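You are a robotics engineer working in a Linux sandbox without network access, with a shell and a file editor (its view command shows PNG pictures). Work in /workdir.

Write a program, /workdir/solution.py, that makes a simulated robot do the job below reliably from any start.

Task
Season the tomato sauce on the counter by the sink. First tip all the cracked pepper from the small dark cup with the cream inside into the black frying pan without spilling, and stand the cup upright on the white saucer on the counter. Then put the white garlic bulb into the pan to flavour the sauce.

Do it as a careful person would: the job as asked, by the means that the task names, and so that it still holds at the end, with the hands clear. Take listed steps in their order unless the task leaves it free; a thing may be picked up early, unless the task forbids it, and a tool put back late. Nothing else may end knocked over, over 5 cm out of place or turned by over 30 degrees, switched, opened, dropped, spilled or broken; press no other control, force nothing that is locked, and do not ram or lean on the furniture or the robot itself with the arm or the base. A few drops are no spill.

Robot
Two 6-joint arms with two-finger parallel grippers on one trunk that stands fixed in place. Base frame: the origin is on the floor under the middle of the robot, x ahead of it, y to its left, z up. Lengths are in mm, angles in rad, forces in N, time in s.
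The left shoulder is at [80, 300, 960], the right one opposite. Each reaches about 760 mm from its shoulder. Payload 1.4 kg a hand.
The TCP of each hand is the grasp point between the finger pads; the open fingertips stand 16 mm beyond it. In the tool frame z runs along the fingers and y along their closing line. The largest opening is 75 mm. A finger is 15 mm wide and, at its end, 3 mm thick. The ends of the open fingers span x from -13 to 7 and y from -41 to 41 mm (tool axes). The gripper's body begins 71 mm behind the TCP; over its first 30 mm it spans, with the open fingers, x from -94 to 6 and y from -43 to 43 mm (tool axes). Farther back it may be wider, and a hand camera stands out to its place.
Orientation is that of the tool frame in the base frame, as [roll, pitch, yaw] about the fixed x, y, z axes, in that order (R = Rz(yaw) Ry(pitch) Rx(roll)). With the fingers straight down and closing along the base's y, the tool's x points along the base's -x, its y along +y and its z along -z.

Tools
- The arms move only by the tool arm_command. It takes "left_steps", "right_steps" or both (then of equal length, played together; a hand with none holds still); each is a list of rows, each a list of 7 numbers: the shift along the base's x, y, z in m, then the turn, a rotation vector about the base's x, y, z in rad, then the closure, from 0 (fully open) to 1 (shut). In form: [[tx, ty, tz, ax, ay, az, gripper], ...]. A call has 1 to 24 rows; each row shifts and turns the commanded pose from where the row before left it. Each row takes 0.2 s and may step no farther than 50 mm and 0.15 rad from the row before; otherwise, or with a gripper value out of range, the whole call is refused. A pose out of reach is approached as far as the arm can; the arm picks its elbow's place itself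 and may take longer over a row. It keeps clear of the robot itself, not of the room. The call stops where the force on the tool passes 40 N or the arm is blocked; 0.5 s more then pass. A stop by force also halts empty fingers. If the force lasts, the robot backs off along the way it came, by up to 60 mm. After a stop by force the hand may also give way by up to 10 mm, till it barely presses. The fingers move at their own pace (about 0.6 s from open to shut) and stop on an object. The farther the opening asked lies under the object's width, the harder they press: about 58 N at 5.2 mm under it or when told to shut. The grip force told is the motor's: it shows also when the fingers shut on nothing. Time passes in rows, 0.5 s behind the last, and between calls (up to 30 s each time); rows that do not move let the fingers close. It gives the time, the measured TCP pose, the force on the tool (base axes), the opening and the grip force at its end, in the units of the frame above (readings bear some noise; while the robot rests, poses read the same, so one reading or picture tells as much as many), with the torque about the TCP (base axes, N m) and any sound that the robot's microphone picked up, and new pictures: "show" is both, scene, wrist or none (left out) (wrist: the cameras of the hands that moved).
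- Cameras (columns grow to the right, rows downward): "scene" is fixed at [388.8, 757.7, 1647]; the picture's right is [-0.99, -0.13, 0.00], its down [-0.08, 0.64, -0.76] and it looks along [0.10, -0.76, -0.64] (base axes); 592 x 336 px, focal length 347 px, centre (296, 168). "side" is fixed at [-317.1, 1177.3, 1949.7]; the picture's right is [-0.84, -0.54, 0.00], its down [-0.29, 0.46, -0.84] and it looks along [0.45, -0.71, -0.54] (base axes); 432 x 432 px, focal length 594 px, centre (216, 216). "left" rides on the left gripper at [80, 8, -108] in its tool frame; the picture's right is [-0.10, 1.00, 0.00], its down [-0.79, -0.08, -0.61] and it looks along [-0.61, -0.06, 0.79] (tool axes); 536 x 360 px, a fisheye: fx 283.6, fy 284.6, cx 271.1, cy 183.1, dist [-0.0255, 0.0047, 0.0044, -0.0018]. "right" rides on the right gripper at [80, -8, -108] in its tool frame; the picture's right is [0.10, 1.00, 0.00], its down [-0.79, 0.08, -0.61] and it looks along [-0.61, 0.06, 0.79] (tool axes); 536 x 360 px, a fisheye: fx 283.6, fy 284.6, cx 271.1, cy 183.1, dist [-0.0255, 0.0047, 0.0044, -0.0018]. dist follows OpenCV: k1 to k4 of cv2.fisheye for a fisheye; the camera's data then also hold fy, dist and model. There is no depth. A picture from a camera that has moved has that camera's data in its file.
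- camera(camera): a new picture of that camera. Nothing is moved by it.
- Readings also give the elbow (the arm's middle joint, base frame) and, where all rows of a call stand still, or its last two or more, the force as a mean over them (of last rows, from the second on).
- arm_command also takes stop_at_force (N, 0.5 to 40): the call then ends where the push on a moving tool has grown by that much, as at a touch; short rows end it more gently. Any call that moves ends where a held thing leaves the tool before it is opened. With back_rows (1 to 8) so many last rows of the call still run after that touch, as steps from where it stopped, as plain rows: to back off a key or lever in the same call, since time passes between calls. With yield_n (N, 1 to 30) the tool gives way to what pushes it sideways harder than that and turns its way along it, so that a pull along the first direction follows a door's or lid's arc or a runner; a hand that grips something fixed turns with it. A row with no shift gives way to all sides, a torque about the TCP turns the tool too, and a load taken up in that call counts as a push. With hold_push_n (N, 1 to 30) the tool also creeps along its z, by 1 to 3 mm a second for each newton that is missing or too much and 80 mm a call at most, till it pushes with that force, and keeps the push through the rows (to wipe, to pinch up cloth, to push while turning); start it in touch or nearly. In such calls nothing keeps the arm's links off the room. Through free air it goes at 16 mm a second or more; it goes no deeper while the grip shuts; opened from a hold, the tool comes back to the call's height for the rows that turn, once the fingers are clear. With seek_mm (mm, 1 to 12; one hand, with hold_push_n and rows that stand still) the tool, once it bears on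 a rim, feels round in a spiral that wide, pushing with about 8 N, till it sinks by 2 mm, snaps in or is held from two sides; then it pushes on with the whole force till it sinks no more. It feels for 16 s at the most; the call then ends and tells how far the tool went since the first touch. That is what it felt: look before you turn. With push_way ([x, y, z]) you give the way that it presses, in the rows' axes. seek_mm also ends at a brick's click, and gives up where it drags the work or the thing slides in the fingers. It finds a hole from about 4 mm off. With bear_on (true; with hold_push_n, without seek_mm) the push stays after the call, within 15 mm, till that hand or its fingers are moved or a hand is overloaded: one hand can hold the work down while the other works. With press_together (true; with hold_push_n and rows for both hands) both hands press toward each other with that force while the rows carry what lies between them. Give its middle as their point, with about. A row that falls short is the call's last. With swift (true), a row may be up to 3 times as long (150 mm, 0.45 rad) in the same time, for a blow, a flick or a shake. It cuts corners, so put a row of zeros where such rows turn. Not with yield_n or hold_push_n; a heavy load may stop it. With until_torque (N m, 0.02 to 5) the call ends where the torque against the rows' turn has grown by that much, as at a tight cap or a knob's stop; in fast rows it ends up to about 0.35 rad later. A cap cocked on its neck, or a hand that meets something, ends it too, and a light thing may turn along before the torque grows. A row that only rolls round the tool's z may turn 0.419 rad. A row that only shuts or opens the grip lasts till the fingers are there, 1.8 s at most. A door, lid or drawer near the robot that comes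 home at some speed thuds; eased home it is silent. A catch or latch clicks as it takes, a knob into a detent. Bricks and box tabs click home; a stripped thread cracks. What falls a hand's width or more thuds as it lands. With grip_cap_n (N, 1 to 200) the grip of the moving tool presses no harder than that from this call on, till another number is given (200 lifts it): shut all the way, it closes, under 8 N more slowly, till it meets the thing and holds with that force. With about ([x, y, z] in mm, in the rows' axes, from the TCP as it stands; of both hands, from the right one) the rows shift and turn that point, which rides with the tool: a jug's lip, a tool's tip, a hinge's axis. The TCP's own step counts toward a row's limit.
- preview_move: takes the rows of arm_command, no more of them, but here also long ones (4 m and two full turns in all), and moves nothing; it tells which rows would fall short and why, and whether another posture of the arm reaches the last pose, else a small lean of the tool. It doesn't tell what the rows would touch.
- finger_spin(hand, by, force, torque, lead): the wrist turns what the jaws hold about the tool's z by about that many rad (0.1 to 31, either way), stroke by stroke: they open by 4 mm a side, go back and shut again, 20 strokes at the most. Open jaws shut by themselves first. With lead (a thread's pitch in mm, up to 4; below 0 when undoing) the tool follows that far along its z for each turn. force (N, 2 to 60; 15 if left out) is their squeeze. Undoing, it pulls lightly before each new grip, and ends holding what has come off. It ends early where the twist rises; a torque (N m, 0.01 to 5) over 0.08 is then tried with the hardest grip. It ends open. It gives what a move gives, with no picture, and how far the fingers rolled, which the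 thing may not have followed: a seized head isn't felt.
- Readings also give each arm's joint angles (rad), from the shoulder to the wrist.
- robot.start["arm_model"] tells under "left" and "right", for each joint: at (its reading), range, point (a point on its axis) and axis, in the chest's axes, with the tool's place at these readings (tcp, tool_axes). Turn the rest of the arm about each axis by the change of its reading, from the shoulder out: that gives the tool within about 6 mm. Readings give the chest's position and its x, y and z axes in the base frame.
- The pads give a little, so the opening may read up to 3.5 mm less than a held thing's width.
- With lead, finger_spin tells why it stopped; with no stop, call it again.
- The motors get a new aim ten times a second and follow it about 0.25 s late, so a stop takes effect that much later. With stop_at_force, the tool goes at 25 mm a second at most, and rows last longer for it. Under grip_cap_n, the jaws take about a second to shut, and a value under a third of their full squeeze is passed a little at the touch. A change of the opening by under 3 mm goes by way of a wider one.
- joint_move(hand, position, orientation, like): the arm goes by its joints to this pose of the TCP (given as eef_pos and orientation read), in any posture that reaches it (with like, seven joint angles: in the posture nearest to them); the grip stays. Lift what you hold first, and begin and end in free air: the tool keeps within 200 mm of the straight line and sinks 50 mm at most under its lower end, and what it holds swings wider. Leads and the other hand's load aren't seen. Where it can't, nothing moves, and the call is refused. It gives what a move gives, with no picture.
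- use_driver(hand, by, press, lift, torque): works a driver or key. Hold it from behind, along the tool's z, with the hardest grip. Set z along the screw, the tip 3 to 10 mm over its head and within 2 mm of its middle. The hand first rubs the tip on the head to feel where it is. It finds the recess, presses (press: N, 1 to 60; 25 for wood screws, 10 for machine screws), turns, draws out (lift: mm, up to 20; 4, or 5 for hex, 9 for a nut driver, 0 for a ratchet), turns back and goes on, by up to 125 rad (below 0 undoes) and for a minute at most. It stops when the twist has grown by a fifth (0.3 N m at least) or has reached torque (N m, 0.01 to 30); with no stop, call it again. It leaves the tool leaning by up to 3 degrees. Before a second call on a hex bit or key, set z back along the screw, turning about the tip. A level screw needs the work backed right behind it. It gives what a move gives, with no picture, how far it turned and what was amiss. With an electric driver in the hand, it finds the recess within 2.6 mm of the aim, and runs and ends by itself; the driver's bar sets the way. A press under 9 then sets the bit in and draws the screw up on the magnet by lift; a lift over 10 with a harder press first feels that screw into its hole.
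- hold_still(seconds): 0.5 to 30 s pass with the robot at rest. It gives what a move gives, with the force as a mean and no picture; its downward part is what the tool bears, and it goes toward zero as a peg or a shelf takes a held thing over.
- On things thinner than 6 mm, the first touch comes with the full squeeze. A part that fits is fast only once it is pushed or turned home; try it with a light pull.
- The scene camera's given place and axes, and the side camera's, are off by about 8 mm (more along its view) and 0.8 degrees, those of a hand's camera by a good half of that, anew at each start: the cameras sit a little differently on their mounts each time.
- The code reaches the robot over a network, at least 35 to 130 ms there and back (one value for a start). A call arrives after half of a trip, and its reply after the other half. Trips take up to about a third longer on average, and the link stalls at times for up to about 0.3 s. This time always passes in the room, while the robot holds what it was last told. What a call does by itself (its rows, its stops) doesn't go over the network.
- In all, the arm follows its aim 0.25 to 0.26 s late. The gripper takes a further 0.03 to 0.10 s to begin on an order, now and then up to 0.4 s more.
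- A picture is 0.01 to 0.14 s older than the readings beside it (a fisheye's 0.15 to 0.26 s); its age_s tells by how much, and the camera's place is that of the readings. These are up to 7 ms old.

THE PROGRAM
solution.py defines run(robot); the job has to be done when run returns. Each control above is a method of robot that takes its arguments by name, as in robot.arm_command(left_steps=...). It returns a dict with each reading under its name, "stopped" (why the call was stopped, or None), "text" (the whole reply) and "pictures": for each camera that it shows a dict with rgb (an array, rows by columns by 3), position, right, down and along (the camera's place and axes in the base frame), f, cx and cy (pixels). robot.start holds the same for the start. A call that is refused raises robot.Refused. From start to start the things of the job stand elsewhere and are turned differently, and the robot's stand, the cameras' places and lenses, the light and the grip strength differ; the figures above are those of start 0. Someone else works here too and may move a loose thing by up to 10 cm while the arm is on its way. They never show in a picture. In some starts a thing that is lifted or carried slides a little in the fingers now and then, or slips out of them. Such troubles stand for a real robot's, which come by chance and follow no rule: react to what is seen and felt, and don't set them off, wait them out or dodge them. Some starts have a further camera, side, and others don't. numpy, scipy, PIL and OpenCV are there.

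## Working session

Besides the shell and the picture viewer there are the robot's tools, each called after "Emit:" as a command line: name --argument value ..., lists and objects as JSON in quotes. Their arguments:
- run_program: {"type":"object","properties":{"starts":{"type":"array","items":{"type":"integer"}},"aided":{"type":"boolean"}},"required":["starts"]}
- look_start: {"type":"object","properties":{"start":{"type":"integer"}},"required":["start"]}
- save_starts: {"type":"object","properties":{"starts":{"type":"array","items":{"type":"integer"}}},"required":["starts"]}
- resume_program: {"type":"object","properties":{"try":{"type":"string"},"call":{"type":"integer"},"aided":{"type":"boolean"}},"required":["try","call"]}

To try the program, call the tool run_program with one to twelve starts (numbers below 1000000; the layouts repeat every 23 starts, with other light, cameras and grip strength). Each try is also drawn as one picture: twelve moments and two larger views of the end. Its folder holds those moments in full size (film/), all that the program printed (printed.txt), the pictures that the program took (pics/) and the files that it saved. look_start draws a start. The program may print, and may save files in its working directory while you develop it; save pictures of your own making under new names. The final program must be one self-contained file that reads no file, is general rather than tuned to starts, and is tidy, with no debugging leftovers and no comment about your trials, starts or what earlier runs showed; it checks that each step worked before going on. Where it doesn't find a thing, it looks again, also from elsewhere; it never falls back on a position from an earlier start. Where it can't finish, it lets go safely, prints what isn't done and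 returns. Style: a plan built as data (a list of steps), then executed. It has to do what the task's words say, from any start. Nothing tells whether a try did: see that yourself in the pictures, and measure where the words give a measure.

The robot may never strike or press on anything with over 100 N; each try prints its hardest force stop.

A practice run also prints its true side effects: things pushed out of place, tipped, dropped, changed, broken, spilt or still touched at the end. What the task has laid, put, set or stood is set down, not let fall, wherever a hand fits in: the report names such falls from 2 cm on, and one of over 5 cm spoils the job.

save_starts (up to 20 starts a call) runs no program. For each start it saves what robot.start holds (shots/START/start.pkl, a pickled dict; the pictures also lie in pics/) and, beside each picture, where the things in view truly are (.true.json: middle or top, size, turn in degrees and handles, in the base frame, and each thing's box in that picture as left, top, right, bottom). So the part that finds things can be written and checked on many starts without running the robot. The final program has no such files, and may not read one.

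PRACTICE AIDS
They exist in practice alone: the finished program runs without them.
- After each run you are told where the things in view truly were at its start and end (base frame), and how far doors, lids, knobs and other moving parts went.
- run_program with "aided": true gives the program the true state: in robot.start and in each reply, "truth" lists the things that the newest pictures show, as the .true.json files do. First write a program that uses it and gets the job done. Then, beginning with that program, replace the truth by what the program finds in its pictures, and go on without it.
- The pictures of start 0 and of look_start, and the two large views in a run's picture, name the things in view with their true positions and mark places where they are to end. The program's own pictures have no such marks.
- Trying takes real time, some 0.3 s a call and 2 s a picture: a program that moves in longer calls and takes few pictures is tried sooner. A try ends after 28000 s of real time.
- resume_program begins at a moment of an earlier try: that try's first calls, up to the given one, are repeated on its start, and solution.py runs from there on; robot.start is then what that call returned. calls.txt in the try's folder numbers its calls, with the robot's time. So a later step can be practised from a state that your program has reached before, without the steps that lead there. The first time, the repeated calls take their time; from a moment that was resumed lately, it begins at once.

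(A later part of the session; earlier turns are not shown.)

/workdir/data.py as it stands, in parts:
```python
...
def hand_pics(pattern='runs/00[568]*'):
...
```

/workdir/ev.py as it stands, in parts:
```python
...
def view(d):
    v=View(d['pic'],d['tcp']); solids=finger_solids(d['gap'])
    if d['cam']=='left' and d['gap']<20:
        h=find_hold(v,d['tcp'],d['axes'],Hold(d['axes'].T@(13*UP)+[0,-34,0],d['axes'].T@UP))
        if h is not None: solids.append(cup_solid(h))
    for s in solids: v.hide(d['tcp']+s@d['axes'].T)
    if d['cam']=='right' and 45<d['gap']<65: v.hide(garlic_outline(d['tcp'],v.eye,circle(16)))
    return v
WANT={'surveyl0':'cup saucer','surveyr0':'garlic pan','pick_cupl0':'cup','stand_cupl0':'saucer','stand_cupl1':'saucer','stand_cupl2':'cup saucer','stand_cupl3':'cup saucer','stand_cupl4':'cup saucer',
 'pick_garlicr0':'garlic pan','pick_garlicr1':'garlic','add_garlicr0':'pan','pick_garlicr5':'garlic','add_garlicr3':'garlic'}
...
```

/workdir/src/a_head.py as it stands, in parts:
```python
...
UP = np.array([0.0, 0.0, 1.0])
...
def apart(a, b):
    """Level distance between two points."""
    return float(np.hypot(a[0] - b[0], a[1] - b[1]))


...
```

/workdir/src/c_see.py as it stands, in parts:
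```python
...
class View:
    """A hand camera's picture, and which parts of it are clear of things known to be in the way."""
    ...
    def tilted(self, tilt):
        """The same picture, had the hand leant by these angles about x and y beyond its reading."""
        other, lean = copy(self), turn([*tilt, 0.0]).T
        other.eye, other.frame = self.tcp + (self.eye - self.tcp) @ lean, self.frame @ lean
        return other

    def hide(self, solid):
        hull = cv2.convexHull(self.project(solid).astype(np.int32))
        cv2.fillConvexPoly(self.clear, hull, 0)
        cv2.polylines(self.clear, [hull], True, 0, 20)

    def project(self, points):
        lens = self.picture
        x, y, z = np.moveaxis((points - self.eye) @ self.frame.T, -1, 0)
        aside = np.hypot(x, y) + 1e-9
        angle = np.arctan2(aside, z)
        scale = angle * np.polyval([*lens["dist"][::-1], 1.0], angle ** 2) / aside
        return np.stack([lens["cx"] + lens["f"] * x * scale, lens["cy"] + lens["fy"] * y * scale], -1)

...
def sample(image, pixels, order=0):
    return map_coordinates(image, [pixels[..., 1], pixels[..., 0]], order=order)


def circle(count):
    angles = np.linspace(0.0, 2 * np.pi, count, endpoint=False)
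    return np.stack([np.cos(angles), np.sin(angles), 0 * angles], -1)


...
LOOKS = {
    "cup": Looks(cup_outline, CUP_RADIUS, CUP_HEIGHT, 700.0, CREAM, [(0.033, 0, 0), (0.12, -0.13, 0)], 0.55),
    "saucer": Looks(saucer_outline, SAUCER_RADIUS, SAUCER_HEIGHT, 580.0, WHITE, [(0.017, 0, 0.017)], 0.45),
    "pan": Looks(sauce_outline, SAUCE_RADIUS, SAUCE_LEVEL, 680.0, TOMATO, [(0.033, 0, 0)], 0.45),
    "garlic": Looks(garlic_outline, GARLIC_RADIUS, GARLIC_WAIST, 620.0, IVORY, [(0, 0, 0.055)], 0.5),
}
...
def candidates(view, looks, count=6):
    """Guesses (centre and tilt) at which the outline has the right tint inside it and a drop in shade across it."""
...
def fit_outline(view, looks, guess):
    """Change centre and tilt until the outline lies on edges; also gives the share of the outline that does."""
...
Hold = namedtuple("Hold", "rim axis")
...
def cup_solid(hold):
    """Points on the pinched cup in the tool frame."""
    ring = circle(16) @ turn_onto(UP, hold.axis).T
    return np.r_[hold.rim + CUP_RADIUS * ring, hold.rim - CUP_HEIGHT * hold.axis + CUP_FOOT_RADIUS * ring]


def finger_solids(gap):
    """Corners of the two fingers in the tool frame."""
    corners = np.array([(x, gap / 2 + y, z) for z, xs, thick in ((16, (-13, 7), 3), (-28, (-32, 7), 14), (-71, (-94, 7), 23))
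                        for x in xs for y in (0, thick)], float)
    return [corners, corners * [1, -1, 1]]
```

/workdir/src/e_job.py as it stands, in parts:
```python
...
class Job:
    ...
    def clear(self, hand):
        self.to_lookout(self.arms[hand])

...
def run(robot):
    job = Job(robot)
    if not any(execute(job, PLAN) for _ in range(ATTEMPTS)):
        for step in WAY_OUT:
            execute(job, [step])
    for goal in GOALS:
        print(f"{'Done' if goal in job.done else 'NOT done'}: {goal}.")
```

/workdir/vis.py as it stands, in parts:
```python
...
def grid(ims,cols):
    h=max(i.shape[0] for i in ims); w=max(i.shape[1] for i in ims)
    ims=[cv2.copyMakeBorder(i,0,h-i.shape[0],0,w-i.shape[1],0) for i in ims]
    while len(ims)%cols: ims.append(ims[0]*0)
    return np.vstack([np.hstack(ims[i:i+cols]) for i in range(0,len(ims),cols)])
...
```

View /workdir/v/a.png

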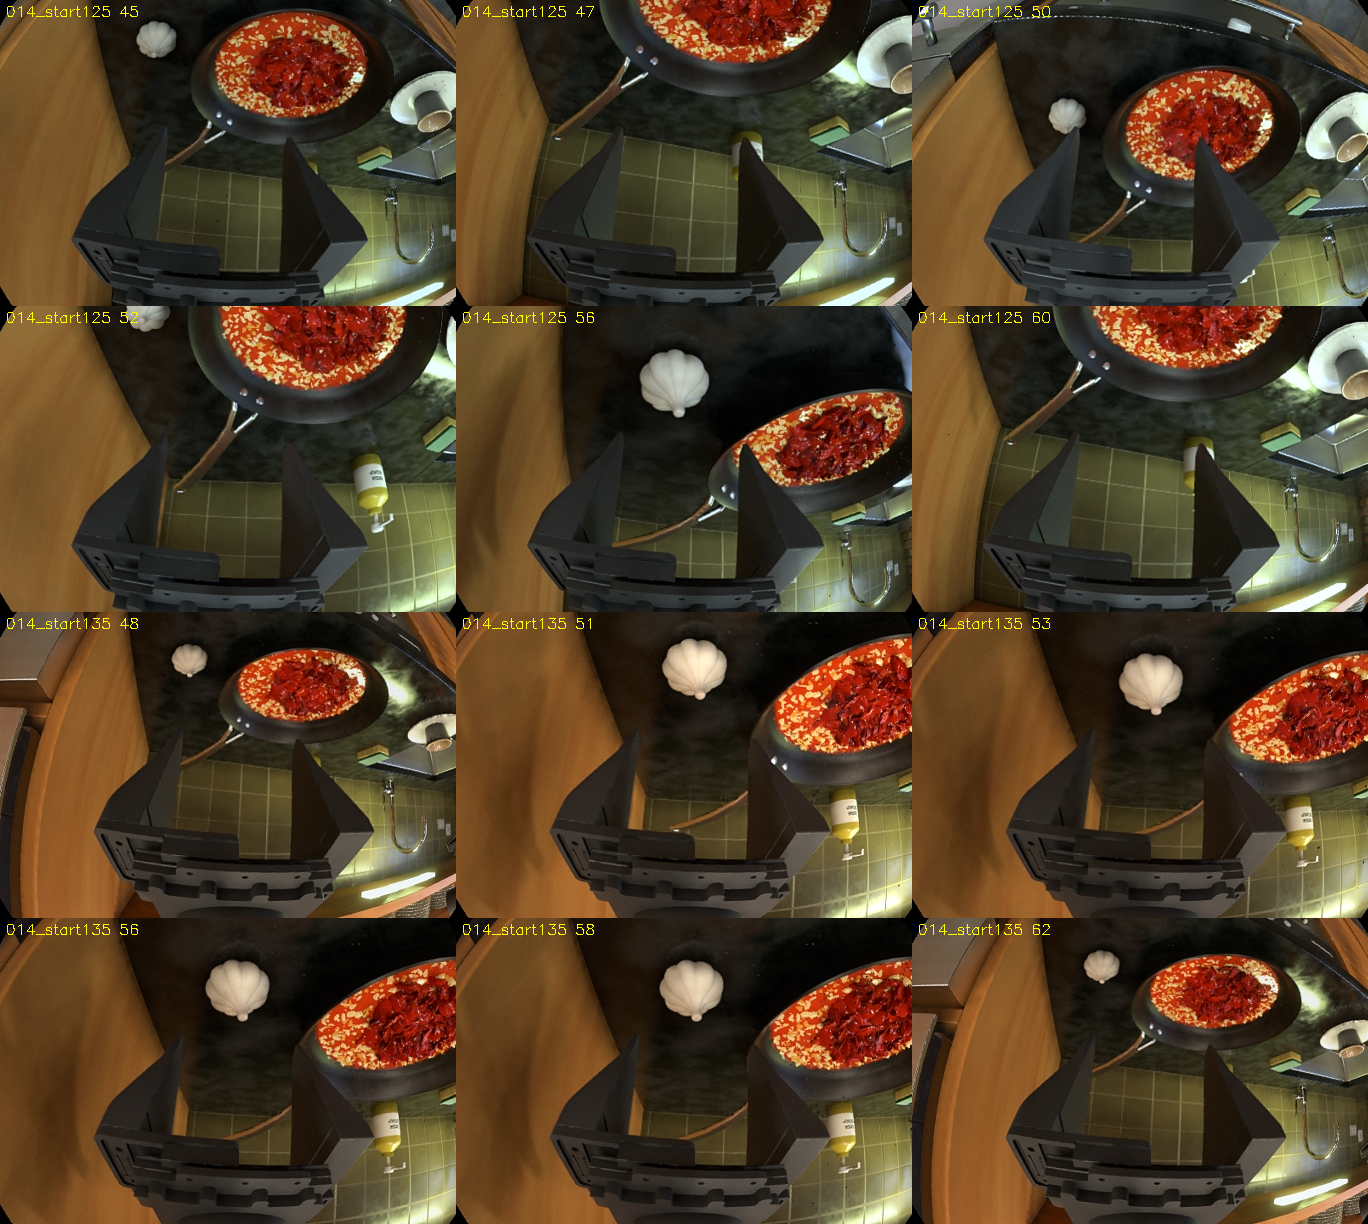

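```bash
cd /workdir && cat data.py; cat > raw.py <<'E'
from ev import *
import json
def load(run,i,cam='right'):
    p=json.load(open(f'runs/{run}/pics/{i:03d}_{cam}.json')); p['rgb']=cv2.imread(f'runs/{run}/pics/{i:03d}_{cam}.png')[...,::-1].copy()
    s=1 if cam=='left' else -1
    C=np.array([[-0.10*s,1,0],[-0.79,-0.08*s,-0.61],[-0.61,-0.06*s,0.79]]); U,_,V=np.linalg.svd(C); C=U@V
    axes=np.array([p['right'],p['down'],p['along']]).T@C
    tcp=np.array(p['position'])-axes@[80,8*s,-108]
    v=View(p,tcp)
    for so in finger_solids(75): v.hide(tcp+so@axes.T)
    return v
if __name__=='__main__':
  for run,idx,P in(('014_start125',(45,50,56,68,78),(434,-310,891)),('014_start135',(48,51,53,56,58),(488,-260,891))):
    for i in idx:
        v=load(run,i); L=LOOKS['garlic']; F=[fit_outline(v,L,c) for c in candidates(v,L)]
        print(run,i,v.picture['f'],v.tcp,*[f"{(f[0][:3]-P).astype(int)}{(f[0][3:]*57).astype(int)}{f[1]:.2f}" for f in F])
  v=load('014_start125',56); print(v.rgb[60:120:10,230:290:15].reshape(6,-1))
  v=load('014_start135',56); print(v.rgb[60:110:10,250:310:15].reshape(5,-1))
E
python raw.py
```

```text
import pickle,glob,json,numpy as np
from scipy.spatial.transform import Rotation as Rot
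def places(T):
    P={}
    if 'pepper cup' in T: P['cup']=np.array(T['pepper cup']['centre'])+[0,0,25.5]
    if 'saucer' in T: P['saucer']=np.array(T['saucer']['centre'])+[0,0,12]
    if 'garlic bulb' in T: P['garlic']=np.array(T['garlic bulb']['centre'])-[0,0,5]
    if 'frying pan' in T:
        y=np.radians(T['frying pan']['yaw']); c=T['frying pan']['centre']; P['pan']=np.array([c[0]-122*np.cos(y),c[1]-122*np.sin(y),884])
    if 'sponge' in T: P['sponge']=np.array(T['sponge']['centre'])+[0,0,16]
    return P
def hand_pics(pattern='runs/00[568]*'):
    for r in sorted(glob.glob(pattern)):
        log=pickle.load(open(r+'/log.pkl','rb')); T={}; last=log[0]; n={}
        for i,l in enumerate(log):
            T.update({t['name']:t for t in l.get('truth',[])})
            if 'left_eef_pos' in l or 'right_eef_pos' in l: last=dict(last,**l)
            for c,p in l.get('pictures',{}).items():
                if c in('left','right') and i:
                    k=l.get('step','x')+c[0]; n[k]=n.get(k,-1)+1
                    yield dict(id=f'{r[5:]}:{i}',seen=l.get('seen'),step=l.get('step'),cam=c,kind=k+str(n[k]),pic=p,T=dict(T),P=places(T),gap=last[c+'_finger_gap'],tcp=np.array(last[c+'_eef_pos']),axes=Rot.from_euler('xyz',last[c+'_orientation']).as_matrix())
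def fixed_pics():
    for s in range(40):
        st=pickle.load(open(f'shots/{s}/start.pkl','rb'))
        T={t['name']:t for f in glob.glob(f'shots/{s}/pics/*.true.json') for t in json.load(open(f))['things']}
        for c in('scene','side'):
            if c in st['pictures']: yield dict(id=f'{s}:{c}',cam=c,kind=c,pic=st['pictures'][c],T=T,P=places(T),gap=None)
014_start125 45 283.6 [ 331. -218. 1090.] [1 7 4][0 1]0.37 [ -9 579   3][-1  0]0.49 [ 38 620   0][0 0]0.00
014_start125 50 283.6 [ 303. -210. 1059.] [ 17 570   2][0 0]0.50 [-11 570   2][0 0]0.50 [-182 -130    0][0 0]0.34 [0 4 3][0 0]0.39 [-190 -100    1][0 0]0.26
014_start125 56 283.6 [ 418. -306.  970.] [ 2 -1  2][1 1]0.29
014_start125 68 283.6 [ 419. -304.  970.] [1 0 3][1 1]0.32
014_start125 78 283.6 [ 418. -307.  970.] [ 2 -1  2][1 1]0.29
014_start135 48 283.6 [ 329. -219. 1088.] [  1   0 -21][ 0 -3]0.84 [ 17 581  -5][2 0]0.00 [-119  524    3][-1  0]0.42 [-45 475   4][-1  0]0.46 [-89 606   1][-1  0]0.00
014_start135 51 283.6 [ 471. -259.  971.] [ -1   5 -20][1 0]0.82 [205 284  12][-3  2]0.62 [495 410   0][0 0]0.00 [205 284  12][-3  2]0.66
014_start135 53 283.6 [ 463. -259.  963.] [  0   7 -21][1 0]0.79 [204 290  10][-3  2]0.57 [710 590  -1][ 1 -1]0.00 [203 289  10][-3  2]0.59 [201 289  11][-3  2]0.65
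014_start135 56 283.6 [ 462. -257.  963.] [ -1   7 -21][1 0]0.81 [192 279  14][-3  3]0.59 [230 287   9][-2  2]0.32 [553 468   0][0 0]0.00 [192 278  14][-3  3]0.65
014_start135 58 283.6 [ 462. -256.  963.] [  0   7 -21][1 0]0.81 [198 286  12][-2  3]0.66 [468 408   0][0 0]0.00 [224 281  10][-2  2]0.33 [438 506  -1][0 0]0.00 [210 297   9][-3  2]0.75
[[ 67.  66.  59. 132. 136. 125. 159. 165. 157. 105. 107.  98.]
 [139. 140. 125. 164. 171. 160. 187. 194. 184. 175. 182. 171.]
 [136. 136. 121. 187. 192. 180. 199. 208. 196. 195. 204. 193.]
 [164. 165. 149. 176. 178. 164. 191. 197. 185. 189. 196. 184.]
 [146. 141. 124. 159. 161. 146. 191. 198. 186. 173. 181. 170.]
 [152. 149. 131. 150. 149. 133. 176. 178. 167. 154. 164. 159.]]
[[ 79.  66.  51. 157. 138. 110. 171. 153. 132. 170. 152. 127.]
 [158. 136. 108. 184. 160. 131. 223. 203. 172. 223. 205. 176.]
 [145. 121.  94. 204. 178. 148. 225. 205. 172. 220. 201. 169.]
 [170. 144. 113. 185. 158. 126. 218. 196. 164. 201. 181. 153.]
 [138. 113.  89. 178. 152. 121. 201. 174. 143. 186. 168. 142.]]
```

```bash
cd /workdir && ls runs | tr '\n' ' '; echo; cat > cast.py <<'E'
from ev import *
import glob,pickle,json
np.set_printoptions(precision=3,suppress=True,linewidth=200)
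def grey(rgb):
    b=rgb[292:330,200:340].reshape(-1,3).astype(float); m=b.mean(0); return m[0],m[1]/m[0],m[2]/m[0]
R=[]
for f in sorted(glob.glob('shots/*/pics/*_left.png')+glob.glob('shots/*/pics/*_right.png')+glob.glob('runs/01[04]*start1??/pics/000_left.png')+glob.glob('runs/01[04]*start1??/pics/000_right.png')):
    R.append(grey(cv2.imread(f)[...,::-1]))
R=np.array(R); print(len(R),R.mean(0),R.std(0),R.min(0),R.max(0)); print(np.corrcoef(R.T))
for r in sorted(glob.glob('runs/014*')):
  for c in('left','right'):
    G=np.array([grey(cv2.imread(f)[...,::-1]) for f in sorted(glob.glob(f'{r}/pics/*_{c}.png'))]); print(r[-3:],c[0],G[0],G.mean(0),G.std(0))
E
python cast.py
```

```text
003_start0 004_start0 005_start0 005_start23 005_start46 006_start1 006_start10 006_start2 006_start4 007_start1 008_start0 008_start1 008_start10 008_start2 008_start23 008_start3 008_start4 008_start46 008_start5 008_start6 008_start7 008_start8 009_start11 009_start12 009_start13 009_start14 009_start15 009_start16 009_start17 009_start18 009_start19 009_start20 009_start21 009_start22 010_start115 010_start116 010_start117 010_start118 010_start119 010_start120 010_start121 010_start122 010_start123 010_start124 010_start13 010_start16 011_start11 011_start116 011_start118 011_start19 012_start1 012_start10 012_start118 012_start120 012_start124 012_start14 012_start19 012_start2 013_start120 014_start125 014_start126 014_start127 014_start128 014_start129 014_start130 014_start131 014_start132 014_start133 014_start134 014_start135 014_start136 
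124 [54.905  0.891  0.731] [30.543  0.063  0.107] [17.893  0.706  0.345] [179.232   1.016   0.911]
[[1.    0.423 0.295]
 [0.423 1.    0.852]
 [0.295 0.852 1.   ]]
125 l [65.97   0.925  0.68 ] [37.506  0.852  0.597] [16.475  0.046  0.05 ]
125 r [37.967  0.938  0.704] [41.382  0.997  0.737] [5.331 0.026 0.03 ]
126 l [44.179  0.903  0.795] [37.48   0.876  0.705] [8.794 0.015 0.052]
126 r [40.68   0.881  0.723] [55.519  0.846  0.564] [22.311  0.056  0.085]
127 l [98.413  0.919  0.754] [40.057  0.859  0.614] [29.306  0.028  0.065]
127 r [27.063  0.818  0.679] [33.802  0.773  0.515] [5.308 0.022 0.067]
128 l [47.452  1.016  0.839] [29.905  0.938  0.708] [10.848  0.04   0.061]
128 r [55.928  0.731  0.374] [58.962  0.794  0.455] [14.35   0.046  0.036]
129 l [69.586  0.906  0.79 ] [30.455  0.849  0.659] [16.298  0.029  0.058]
129 r [49.073  0.895  0.812] [43.75   0.864  0.735] [3.504 0.013 0.033]
130 l [33.498  0.896  0.721] [26.941  0.869  0.66 ] [8.78  0.028 0.054]
130 r [52.836  0.859  0.697] [46.68   0.825  0.508] [10.267  0.035  0.074]
131 l [35.683  0.835  0.66 ] [40.561  0.849  0.603] [15.657  0.013  0.068]
131 r [27.888  0.918  0.772] [44.976  0.861  0.562] [11.355  0.036  0.091]
132 l [124.211   0.976   0.896] [59.655  0.894  0.63 ] [34.81   0.035  0.116]
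132 r [25.49   0.904  0.759] [53.739  0.834  0.524] [10.8    0.045  0.095]
133 l [68.744  0.895  0.759] [28.769  0.817  0.616] [16.484  0.036  0.066]
133 r [31.095  0.815  0.621] [56.131  0.802  0.473] [17.916  0.037  0.063]
134 l [61.269  0.889  0.72 ] [37.734  0.83   0.593] [14.925  0.027  0.07 ]
134 r [31.064  0.861  0.772] [38.071  0.818  0.599] [7.539 0.024 0.072]
135 l [86.539  0.902  0.696] [47.539  0.849  0.547] [21.639  0.028  0.084]
135 r [53.17   0.916  0.808] [43.058  0.889  0.775] [4.716 0.007 0.008]
136 l [129.727   0.917   0.743] [48.437  0.844  0.544] [35.215  0.039  0.085]
136 r [41.205  0.89   0.766] [37.848  0.853  0.686] [4.044 0.021 0.038]
```

```bash
cd /workdir && nproc && time python ev.py '01[012]*' | cut -c1-260
```

```text
2
add_garlic pan 14 m [ 1.  1.  2. -1.  1.] sd [3. 6. 7. 1. 2.] max [ 4. 11. 21.] share [71. 78.] WEAK ['0_119:59=0.00'] FP ['0_122:46=0.45']
beside saucer 12 m [ 3.  1. -4. -0.  0.] sd [4. 3. 8. 2. 2.] max [ 8.  5. 14.] share [78. 83.] WEAK [] FP []
check_cup cup 12 m [ 1.  1. -1.  1.  0.] sd [5. 2. 5. 2. 2.] max [10.  5.  9.] share [69. 79.] WEAK [] FP []
check_cup saucer 12 m [ 0.  1. -3. -1.  0.] sd [6. 2. 5. 0. 1.] max [10.  7. 10.] share [56. 59.] WEAK [] FP []
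locate cup 16 m [-7. -5. -0. -0. -0.] sd [5. 7. 5. 2. 2.] max [17. 16.  8.] share [87. 88.] WEAK [] FP []
locate garlic 27 m [-2. -2. -5.  0.  0.] sd [8. 7. 4. 1. 1.] max [23. 14. 13.] share [63. 82.] WEAK ['0_116:60=0.00', '0_116:63=0.00', '0_116:74=0.58'] FP ['0_115:37=0.52', '0_116:37=0.51', '0_116:60=0.51', '0_116:63=0.57', '0_116:74=0.50', '0_116:93=0.51']
locate pan 56 m [-6. -6. -2. -1.  2.] sd [5. 7. 7. 1. 2.] max [17. 17. 33.] share [84. 87.] WEAK [] FP []
locate saucer 16 m [ 2. -3. -5. -0. -0.] sd [5. 4. 4. 0. 0.] max [13. 13. 10.] share [83. 85.] WEAK [] FP []
over saucer 12 m [ 2.  1. -3. -0.  0.] sd [6. 1. 7. 2. 3.] max [13.  3. 11.] share [73. 79.] WEAK [] FP []
pick_cup cup 16 m [ 1.  2. -1. -1. -1.] sd [5. 3. 8. 2. 3.] max [12. 11. 17.] share [80. 85.] WEAK [] FP []
pick_garlic garlic 15 m [-3.  0. -0.  1.  1.] sd [4. 3. 5. 1. 1.] max [ 8.  6. 11.] share [67. 79.] WEAK [] FP ['0_115:39=0.57', '0_116:67=0.56', '0_116:76=0.56', '0_117:41=0.59', '0_121:39=0.60', '0_122:39=0.54']
pour pan 12 m [-8. -6.  1. -0.  2.] sd [4. 7. 4. 1. 2.] max [16. 17. 10.] share [84. 86.] WEAK [] FP []
0.52665212912993
real	1m2.718s
user	1m56.651s
sys	0m0.765s
```

```bash
cd /workdir && cat > mkset.py <<'E'
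from ev import *
import pickle,os
def one(d):
    names=[k for k in d['seen'] if k in LOOKS] if d['seen'] is not None else WANT.get(d['kind'],'').split(); out=[]
    if not names: return out
    v=view(d); kind=d['step'].replace('survey','locate')
    if d['tcp'][2]>1055: kind='pour' if kind=='pour' else 'locate'
    elif kind=='stand_cup': kind='check_cup' if d['gap']>25 else 'beside' if d['tcp'][2]>1005 else 'over'
    for name in names:
        L=LOOKS[name]; F=[fit_outline(v,L,c) for c in candidates(v,L)]; P=d['P']
        good=max([f for f in F if apart(f[0],P[name])<55],key=lambda f:f[1],default=None)
        k=kind+('+' if (name=='garlic' and apart(P['garlic'],P['pan'])<130) or (name in('cup','saucer') and apart(P['cup'],P['saucer'])<30 and d['gap']>25) else '')
        out.append(dict(kind=k,name=name,id=d['id'][1:3]+'_'+d['id'][9:],pic=dict(d['pic'],position=v.eye,right=v.frame[0],down=v.frame[1],along=v.frame[2]),tcp=v.tcp,clear=v.clear.copy(),P=P,fit=good))
        if good and good[1]>L.share:
            v=v.tilted(good[0][3:])
            if name=='cup': v.hide(cup_solid(Hold(good[0][:3],UP)))
    return out
if __name__=='__main__':
  from multiprocessing import Pool
  cv2.setNumThreads(1); os.makedirs('sets',exist_ok=True)
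  for pat in sys.argv[1:]:
    O=[o for r in Pool().map(one,list(hand_pics('runs/'+pat+'*'))) for o in r]
    pickle.dump(O,open(f'sets/{pat}.pkl','wb')); print(pat,len(O))
E
time python mkset.py 008 009 010 012 013
cat > cols.py <<'E'
from ev import *
import pickle,glob
np.set_printoptions(precision=2,suppress=True,linewidth=200)
def items(pat='*'):
    return [o for f in sorted(glob.glob(f'sets/{pat}.pkl')) for o in pickle.load(open(f,'rb'))]
def mk(o,gain=(1,1,1)):
    v=View(dict(o['pic'],rgb=np.clip(o['pic']['rgb']*np.array(gain),0,255)),o['tcp']); v.clear=o['clear']; return v
if __name__=='__main__':
  S={}
  for o in items():
    if not o['fit'] or o['fit'][1]<0.25: continue
    v=mk(o); g=o['fit'][0]; w=v.tilted(g[3:]); px=w.project(LOOKS[o['name']].outline(g[:3],w.eye,circle(60))); px=px-0.25*(px-px.mean(0)); px=px[sample(v.clear,px)>0]
    c=np.array([sample(v.rgb[...,k],px) for k in range(3)]); q=np.array([c[0],c[1]/c[0],c[2]/c[0]])
    S.setdefault((o['name'],o['kind']),[]).append(np.percentile(q,[20,50,80],axis=1))
  for k in sorted(S):
    a=np.array(S[k]); print(k,len(a),LOOKS[k[0]].tint)
    print('    ',*[f"{n}: lo {a[:,0,j].mean():.2f}±{a[:,0,j].std():.3f}({a[:,0,j].min():.2f})"+(f" hi {a[:,2,j].mean():.2f}±{a[:,2,j].std():.3f}({a[:,2,j].max():.2f})" if j else '') for j,n in enumerate('Rgb')])
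E
python cols.py
```

```text
008 108
009 277
010 220
012 0
013 0
('cup', 'check_cup+') 35 (60, (0.64, 0.91), (0.35, 0.72))
     R: lo 96.51±12.676(67.51) g: lo 0.72±0.017(0.68) hi 0.79±0.018(0.82) b: lo 0.42±0.020(0.38) hi 0.53±0.017(0.56)
('cup', 'locate') 47 (60, (0.64, 0.91), (0.35, 0.72))
     R: lo 166.17±22.183(113.63) g: lo 0.77±0.024(0.72) hi 0.82±0.022(0.86) b: lo 0.49±0.028(0.41) hi 0.58±0.028(0.64)
('cup', 'locate+') 13 (60, (0.64, 0.91), (0.35, 0.72))
     R: lo 123.08±15.217(101.93) g: lo 0.71±0.015(0.70) hi 0.77±0.019(0.80) b: lo 0.42±0.029(0.39) hi 0.54±0.035(0.58)
('cup', 'pick_cup') 53 (60, (0.64, 0.91), (0.35, 0.72))
     R: lo 128.84±23.065(93.75) g: lo 0.73±0.030(0.65) hi 0.82±0.026(0.87) b: lo 0.45±0.035(0.35) hi 0.56±0.033(0.62)
('cup', 'pick_cup+') 7 (60, (0.64, 0.91), (0.35, 0.72))
     R: lo 135.09±6.967(118.66) g: lo 0.70±0.003(0.70) hi 0.78±0.012(0.81) b: lo 0.42±0.003(0.41) hi 0.53±0.015(0.57)
('garlic', 'locate') 41 (75, (0.72, 1.02), (0.53, 1.0))
     R: lo 122.23±27.533(46.76) g: lo 0.82±0.040(0.71) hi 0.88±0.023(0.92) b: lo 0.65±0.059(0.45) hi 0.74±0.030(0.81)
('garlic', 'locate+') 23 (75, (0.72, 1.02), (0.53, 1.0))
     R: lo 149.64±15.298(120.37) g: lo 0.81±0.034(0.75) hi 0.87±0.032(0.93) b: lo 0.67±0.036(0.60) hi 0.75±0.041(0.81)
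('garlic', 'pick_garlic') 30 (75, (0.72, 1.02), (0.53, 1.0))
     R: lo 127.52±24.329(84.87) g: lo 0.81±0.034(0.72) hi 0.88±0.022(0.93) b: lo 0.64±0.044(0.51) hi 0.75±0.027(0.80)
('garlic', 'pick_garlic+') 3 (75, (0.72, 1.02), (0.53, 1.0))
     R: lo 140.85±7.948(130.93) g: lo 0.79±0.012(0.77) hi 0.85±0.004(0.86) b: lo 0.64±0.005(0.64) hi 0.73±0.009(0.74)
('pan', 'add_garlic') 24 (60, (0.0, 0.85), (0.0, 0.55))
     R: lo 144.38±16.021(120.39) g: lo 0.24±0.028(0.16) hi 0.66±0.061(0.75) b: lo 0.05±0.017(0.02) hi 0.36±0.052(0.44)
('pan', 'locate') 133 (60, (0.0, 0.85), (0.0, 0.55))
     R: lo 151.58±21.837(101.86) g: lo 0.23±0.029(0.15) hi 0.63±0.055(0.72) b: lo 0.07±0.024(0.02) hi 0.35±0.040(0.44)
('pan', 'pour') 25 (60, (0.0, 0.85), (0.0, 0.55))
     R: lo 143.93±14.303(119.72) g: lo 0.24±0.027(0.17) hi 0.63±0.055(0.72) b: lo 0.07±0.029(0.03) hi 0.36±0.042(0.43)
('saucer', 'beside') 38 (110, (0.86, 1.12), (0.62, 1.15))
     R: lo 225.24±21.237(187.48) g: lo 0.94±0.030(0.90) hi 0.96±0.031(1.02) b: lo 0.78±0.045(0.71) hi 0.84±0.071(1.00)
('saucer', 'check_cup+') 35 (110, (0.86, 1.12), (0.62, 1.15))
     R: lo 202.98±23.054(168.58) g: lo 0.93±0.023(0.89) hi 0.95±0.027(1.00) b: lo 0.77±0.026(0.71) hi 0.79±0.042(0.94)
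('saucer', 'locate') 48 (110, (0.86, 1.12), (0.62, 1.15))
     R: lo 236.92±16.484(179.79) g: lo 0.95±0.031(0.90) hi 0.98±0.027(1.01) b: lo 0.79±0.046(0.72) hi 0.87±0.058(0.99)
('saucer', 'locate+') 7 (110, (0.86, 1.12), (0.62, 1.15))
     R: lo 216.86±10.439(200.69) g: lo 0.90±0.001(0.90) hi 0.92±0.009(0.94) b: lo 0.72±0.002(0.71) hi 0.73±0.010(0.76)
('saucer', 'over') 38 (110, (0.86, 1.12), (0.62, 1.15))
     R: lo 199.52±20.772(153.43) g: lo 0.91±0.020(0.88) hi 0.95±0.030(1.00) b: lo 0.75±0.026(0.70) hi 0.81±0.056(0.94)
real	2m55.030s
user	5m31.639s
sys	0m2.464s
```

Emit:
save_starts --starts '[125,23010,23033,23056,23079,23102,23125,23148,23171,23194,23217,23240,23263,23286,23309,23332,23355,23378,23401,23424]'

```text
shots/125: start.pkl, pics/000_scene.true.json, pics/000_right.true.json, pics/000_left.true.json, pics/000_side.true.json
shots/23010: start.pkl, pics/000_scene.true.json, pics/000_right.true.json, pics/000_left.true.json, pics/000_side.true.json
shots/23033: start.pkl, pics/000_scene.true.json, pics/000_right.true.json, pics/000_left.true.json, pics/000_side.true.json
shots/23056: start.pkl, pics/000_scene.true.json, pics/000_right.true.json, pics/000_left.true.json, pics/000_side.true.json
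shots/23079: start.pkl, pics/000_scene.true.json, pics/000_right.true.json, pics/000_left.true.json, pics/000_side.true.json
shots/23102: start.pkl, pics/000_scene.true.json, pics/000_right.true.json, pics/000_left.true.json, pics/000_side.true.json
shots/23125: start.pkl, pics/000_scene.true.json, pics/000_right.true.json, pics/000_left.true.json, pics/000_side.true.json
shots/23148: start.pkl, pics/000_scene.true.json, pics/000_right.true.json, pics/000_left.true.json, pics/000_side.true.json
shots/23171: start.pkl, pics/000_scene.true.json, pics/000_right.true.json, pics/000_left.true.json, pics/000_side.true.json
shots/23194: start.pkl, pics/000_scene.true.json, pics/000_right.true.json, pics/000_left.true.json, pics/000_side.true.json
shots/23217: start.pkl, pics/000_scene.true.json, pics/000_right.true.json, pics/000_left.true.json, pics/000_side.true.json
shots/23240: start.pkl, pics/000_scene.true.json, pics/000_right.true.json, pics/000_left.true.json, pics/000_side.true.json
shots/23263: start.pkl, pics/000_scene.true.json, pics/000_right.true.json, pics/000_left.true.json, pics/000_side.true.json
shots/23286: start.pkl, pics/000_scene.true.json, pics/000_right.true.json, pics/000_left.true.json, pics/000_side.true.json
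shots/23309: start.pkl, pics/000_scene.true.json, pics/000_right.true.json, pics/000_left.true.json, pics/000_side.true.json
shots/23332: start.pkl, pics/000_scene.true.json, pics/000_right.true.json, pics/000_left.true.json, pics/000_side.true.json
shots/23355: start.pkl, pics/000_scene.true.json, pics/000_right.true.json, pics/000_left.true.json, pics/000_side.true.json
shots/23378: start.pkl, pics/000_scene.true.json, pics/000_right.true.json, pics/000_left.true.json, pics/000_side.true.json
shots/23401: start.pkl, pics/000_scene.true.json, pics/000_right.true.json, pics/000_left.true.json, pics/000_side.true.json
shots/23424: start.pkl, pics/000_scene.true.json, pics/000_right.true.json, pics/000_left.true.json, pics/000_side.true.json
```

Emit:
save_starts --starts '[23447,23470,23493,23516,23539,23562,23585,23608,23631,23654,23677,23700,23723,23746,23769,23792,23815,23838,23861,23884]'

```text
shots/23447: start.pkl, pics/000_scene.true.json, pics/000_right.true.json, pics/000_left.true.json, pics/000_side.true.json
shots/23470: start.pkl, pics/000_scene.true.json, pics/000_right.true.json, pics/000_left.true.json, pics/000_side.true.json
shots/23493: start.pkl, pics/000_scene.true.json, pics/000_right.true.json, pics/000_left.true.json, pics/000_side.true.json
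shots/23516: start.pkl, pics/000_scene.true.json, pics/000_right.true.json, pics/000_left.true.json, pics/000_side.true.json
shots/23539: start.pkl, pics/000_scene.true.json, pics/000_right.true.json, pics/000_left.true.json, pics/000_side.true.json
shots/23562: start.pkl, pics/000_scene.true.json, pics/000_right.true.json, pics/000_left.true.json, pics/000_side.true.json
shots/23585: start.pkl, pics/000_scene.true.json, pics/000_right.true.json, pics/000_left.true.json, pics/000_side.true.json
shots/23608: start.pkl, pics/000_scene.true.json, pics/000_right.true.json, pics/000_left.true.json, pics/000_side.true.json
shots/23631: start.pkl, pics/000_scene.true.json, pics/000_right.true.json, pics/000_left.true.json, pics/000_side.true.json
shots/23654: start.pkl, pics/000_scene.true.json, pics/000_right.true.json, pics/000_left.true.json, pics/000_side.true.json
shots/23677: start.pkl, pics/000_scene.true.json, pics/000_right.true.json, pics/000_left.true.json, pics/000_side.true.json
shots/23700: start.pkl, pics/000_scene.true.json, pics/000_right.true.json, pics/000_left.true.json, pics/000_side.true.json
shots/23723: start.pkl, pics/000_scene.true.json, pics/000_right.true.json, pics/000_left.true.json, pics/000_side.true.json
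shots/23746: start.pkl, pics/000_scene.true.json, pics/000_right.true.json, pics/000_left.true.json, pics/000_side.true.json
shots/23769: start.pkl, pics/000_scene.true.json, pics/000_right.true.json, pics/000_left.true.json, pics/000_side.true.json
shots/23792: start.pkl, pics/000_scene.true.json, pics/000_right.true.json, pics/000_left.true.json, pics/000_side.true.json
shots/23815: start.pkl, pics/000_scene.true.json, pics/000_right.true.json, pics/000_left.true.json, pics/000_side.true.json
shots/23838: start.pkl, pics/000_scene.true.json, pics/000_right.true.json, pics/000_left.true.json, pics/000_side.true.json
shots/23861: start.pkl, pics/000_scene.true.json, pics/000_right.true.json, pics/000_left.true.json, pics/000_side.true.json
shots/23884: start.pkl, pics/000_scene.true.json, pics/000_right.true.json, pics/000_left.true.json, pics/000_side.true.json
```

```bash
cd /workdir && cat > cast2.py <<'E'
import cv2,numpy as np
from vis import grid
S=[125]+[23010+23*k for k in range(39)]
ims=[]
for s in S:
    im=cv2.resize(cv2.imread(f'shots/{s}/pics/000_right.png'),None,fx=.36,fy=.36,interpolation=cv2.INTER_AREA); cv2.putText(im,str(s),(3,12),0,0.4,(0,255,255),1); ims.append(im)
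cv2.imwrite('v/a.png',grid(ims,7))
E
python cast2.py
```

```text
(no output)
```

View /workdir/v/a.png

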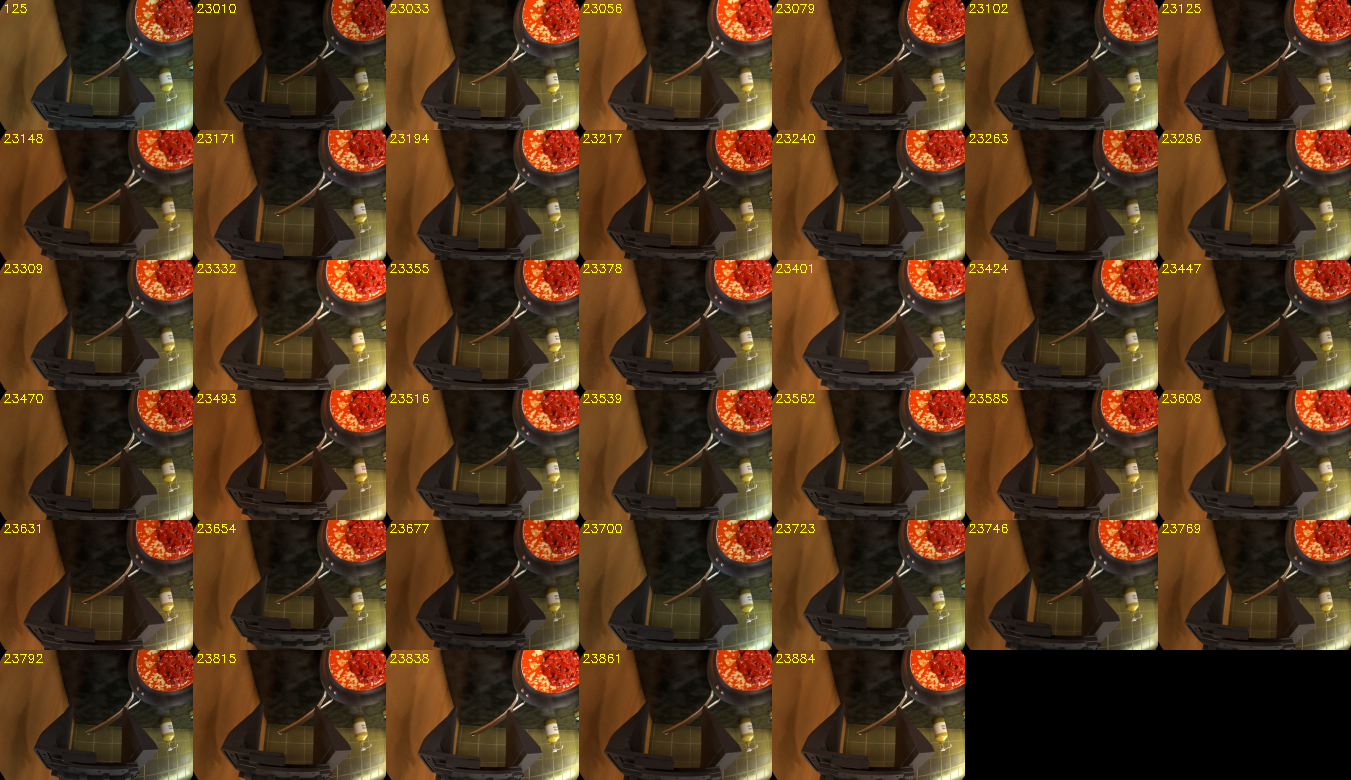

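```bash
cd /workdir && cat > cast3.py <<'E'
import cv2,numpy as np,json
np.set_printoptions(precision=2,suppress=True,linewidth=220)
S=[125]+[23010+23*k for k in range(39)]
A={}
for c,box in(('right',(200,260,430,490)),('left',(20,340,60,480))):
    M=np.array([cv2.imread(f'shots/{s}/pics/000_{c}.png')[box[0]:box[1],box[2]:box[3],::-1].reshape(-1,3).mean(0) for s in S])
    q=np.c_[M[:,0],M[:,1]/M[:,0],M[:,2]/M[:,0]]; q/=np.median(q,0); A[c]=q
    print(c,'125:',q[0],'sd',q.std(0).round(3),'corr g,b',np.corrcoef(q.T)[1,2].round(2)); [print('  ',np.sort(q[:,j])[[0,1,2,3,-4,-3,-2,-1]]) for j in range(3)]
print([np.corrcoef(A['left'][:,j],A['right'][:,j])[0,1].round(2) for j in range(3)])
print({json.load(open(f'shots/{s}/pics/000_right.json'))['f'] for s in S})
E
python cast3.py
```

```text
right 125: [0.92 1.18 1.31] sd [0.09 0.04 0.07] corr g,b 0.97
   [0.77 0.83 0.87 0.87 1.12 1.13 1.17 1.26]
   [0.92 0.95 0.96 0.96 1.04 1.05 1.1  1.18]
   [0.87 0.9  0.93 0.94 1.07 1.12 1.18 1.31]
left 125: [1.   0.99 0.99] sd [0.08 0.02 0.04] corr g,b 0.88
   [0.79 0.85 0.92 0.93 1.1  1.1  1.15 1.21]
   [0.93 0.97 0.97 0.98 1.03 1.03 1.03 1.04]
   [0.89 0.92 0.95 0.95 1.05 1.05 1.09 1.1 ]
[np.float64(0.44), np.float64(-0.15), np.float64(-0.01)]
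{283.6}
```

```bash
cd /workdir && cat > mk14.py <<'E'
from raw import *
import pickle
O=[]
for run,idx,P in(('014_start125',dict(locate=(45,50),pick_garlic=(56,68)),dict(garlic=(434,-310,891),pan=(454,-100,884),cup=(379,173,935),saucer=(374,170,894))),('014_start135',dict(locate=(48,),pick_garlic=(51,53,58)),dict(garlic=(488,-260,891),pan=(508,-50,884),cup=(459,349,935),saucer=(457,350,894)))):
  P={k:np.array(p,float) for k,p in P.items()}
  for kind,I in idx.items():
    for i in I:
      v=load(run,i)
      for name in (('pan','garlic') if kind=='locate' else ('garlic',)):
        L=LOOKS[name]; F=[fit_outline(v,L,c) for c in candidates(v,L)]
        good=max([f for f in F if apart(f[0],P[name])<55],key=lambda f:f[1],default=None)
        O.append(dict(kind=kind,name=name,id=f'14_{run[9:]}:{i}',pic=dict(v.picture,position=v.eye,right=v.frame[0],down=v.frame[1],along=v.frame[2]),tcp=v.tcp,clear=v.clear.copy(),P=P,fit=good))
        if name=='pan': v=v.tilted(good[0][3:])
pickle.dump(O,open('sets/014.pkl','wb'))
E
python mk14.py; cat > wb.py <<'E'
from cols import *
np.set_printoptions(precision=3)
R={}
for o in items():
    if not o['fit'] or o['fit'][1]<0.25 or o['name']=='pan': continue
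    v=mk(o); g=o['fit'][0]; w=v.tilted(g[3:]); px=w.project(LOOKS[o['name']].outline(g[:3],w.eye,circle(60))); px=px-0.25*(px-px.mean(0)); px=px[sample(v.clear,px)>0]
    c=np.array([sample(v.rgb[...,k],px) for k in range(3)]); t=np.log(np.median([c[1]/c[0],c[2]/c[0]],axis=1))
    s=cv2.resize(v.rgb,None,fx=1/8,fy=1/8,interpolation=cv2.INTER_AREA)+1; q=np.log(s[...,1:]/s[...,:1])
    body=q[36:41,22:46].reshape(-1,2); allp=q[(s[...,1]>25)&(s.max(-1)<240)]
    E=[np.median(body,0),np.percentile(body,85,axis=0),np.median(allp,0),np.percentile(allp,75,axis=0),np.percentile(allp,90,axis=0),np.percentile(allp,97,axis=0)]
    R.setdefault((o['name'],o['kind']),[]).append((t,E,o['id']))
for k in sorted(R):
    if len(R[k])<20: continue
    Q=[r for r in R[k] if '_125' not in r[2]]; t=np.array([r[0] for r in Q]); E=np.array([r[1] for r in Q])
    print(k,len(t),'sd',t.std(0)); 
    for j in range(2): print('   mean',E[...,j].mean(0),'resid',(E[...,j]-t[:,None,j]).std(0), *[('125',np.array(r[1])[:,j]-E[...,j].mean(0),round(r[0][j]-t[:,j].mean(),3)) for r in R[k] if '_125' in r[2]][:1])
E
python wb.py
```

```text
('cup', 'check_cup+') 35 sd [0.025 0.048]
   mean [-0.117 -0.075 -0.093 -0.056 -0.017  0.015] resid [0.027 0.025 0.013 0.014 0.016 0.018]
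   mean [-0.33  -0.22  -0.392 -0.263 -0.191 -0.108] resid [0.142 0.065 0.041 0.031 0.031 0.044]
('cup', 'locate') 47 sd [0.031 0.059]
   mean [-0.139 -0.074 -0.115 -0.062 -0.02   0.013] resid [0.025 0.029 0.024 0.02  0.021 0.022]
   mean [-0.38  -0.246 -0.472 -0.298 -0.2   -0.12 ] resid [0.132 0.052 0.051 0.044 0.04  0.042]
('cup', 'pick_cup') 53 sd [0.05  0.071]
   mean [-0.136 -0.082 -0.12  -0.069 -0.03   0.059] resid [0.044 0.047 0.043 0.042 0.042 0.089]
   mean [-0.402 -0.289 -0.661 -0.421 -0.268 -0.146] resid [0.099 0.088 0.113 0.093 0.068 0.057]
('garlic', 'locate') 42 sd [0.029 0.047]
   mean [-0.215 -0.163 -0.2   -0.122 -0.064 -0.017] resid [0.03  0.028 0.016 0.019 0.022 0.025] ('125', array([0.225, 0.236, 0.19 , 0.198, 0.172, 0.152], dtype=float32), np.float32(0.18))
   mean [-0.627 -0.318 -0.688 -0.373 -0.274 -0.187] resid [0.174 0.051 0.085 0.031 0.027 0.028] ('125', array([0.33 , 0.4  , 0.204, 0.309, 0.332, 0.299], dtype=float32), np.float32(0.289))
('garlic', 'locate+') 23 sd [0.032 0.046]
   mean [-0.227 -0.178 -0.206 -0.126 -0.07  -0.024] resid [0.035 0.027 0.022 0.017 0.022 0.026]
   mean [-0.635 -0.359 -0.7   -0.388 -0.279 -0.19 ] resid [0.152 0.063 0.1   0.046 0.029 0.026]
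('garlic', 'pick_garlic') 33 sd [0.026 0.041]
   mean [-0.219 -0.16  -0.312 -0.146 -0.088 -0.035] resid [0.045 0.041 0.103 0.024 0.036 0.05 ] ('125', array([0.23 , 0.193, 0.299, 0.203, 0.184, 0.205], dtype=float32), np.float32(0.183))
   mean [-0.664 -0.406 -0.917 -0.438 -0.268 -0.14 ] resid [0.191 0.124 0.22  0.087 0.073 0.133] ('125', array([0.38 , 0.418, 0.564, 0.393, 0.317, 0.251], dtype=float32), np.float32(0.307))
('saucer', 'beside') 38 sd [0.032 0.073]
   mean [-0.181 -0.113 -0.111 -0.063 -0.025  0.012] resid [0.038 0.03  0.028 0.023 0.025 0.026]
   mean [-0.5   -0.36  -0.641 -0.348 -0.228 -0.072] resid [0.116 0.097 0.077 0.073 0.053 0.061]
('saucer', 'check_cup+') 35 sd [0.026 0.04 ]
   mean [-0.117 -0.075 -0.093 -0.056 -0.017  0.015] resid [0.027 0.028 0.02  0.017 0.018 0.018]
   mean [-0.33  -0.22  -0.392 -0.263 -0.191 -0.108] resid [0.135 0.055 0.038 0.03  0.03  0.036]
('saucer', 'locate') 48 sd [0.031 0.067]
   mean [-0.138 -0.074 -0.116 -0.062 -0.021  0.013] resid [0.032 0.036 0.031 0.025 0.025 0.027]
   mean [-0.372 -0.242 -0.47  -0.297 -0.2   -0.119] resid [0.15  0.074 0.071 0.065 0.06  0.064]
('saucer', 'over') 38 sd [0.022 0.037]
   mean [-0.132 -0.086 -0.097 -0.061 -0.021  0.017] resid [0.018 0.02  0.01  0.008 0.011 0.012]
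   mean [-0.402 -0.314 -0.48  -0.299 -0.223 -0.052] resid [0.066 0.08  0.06  0.029 0.031 0.083]
```

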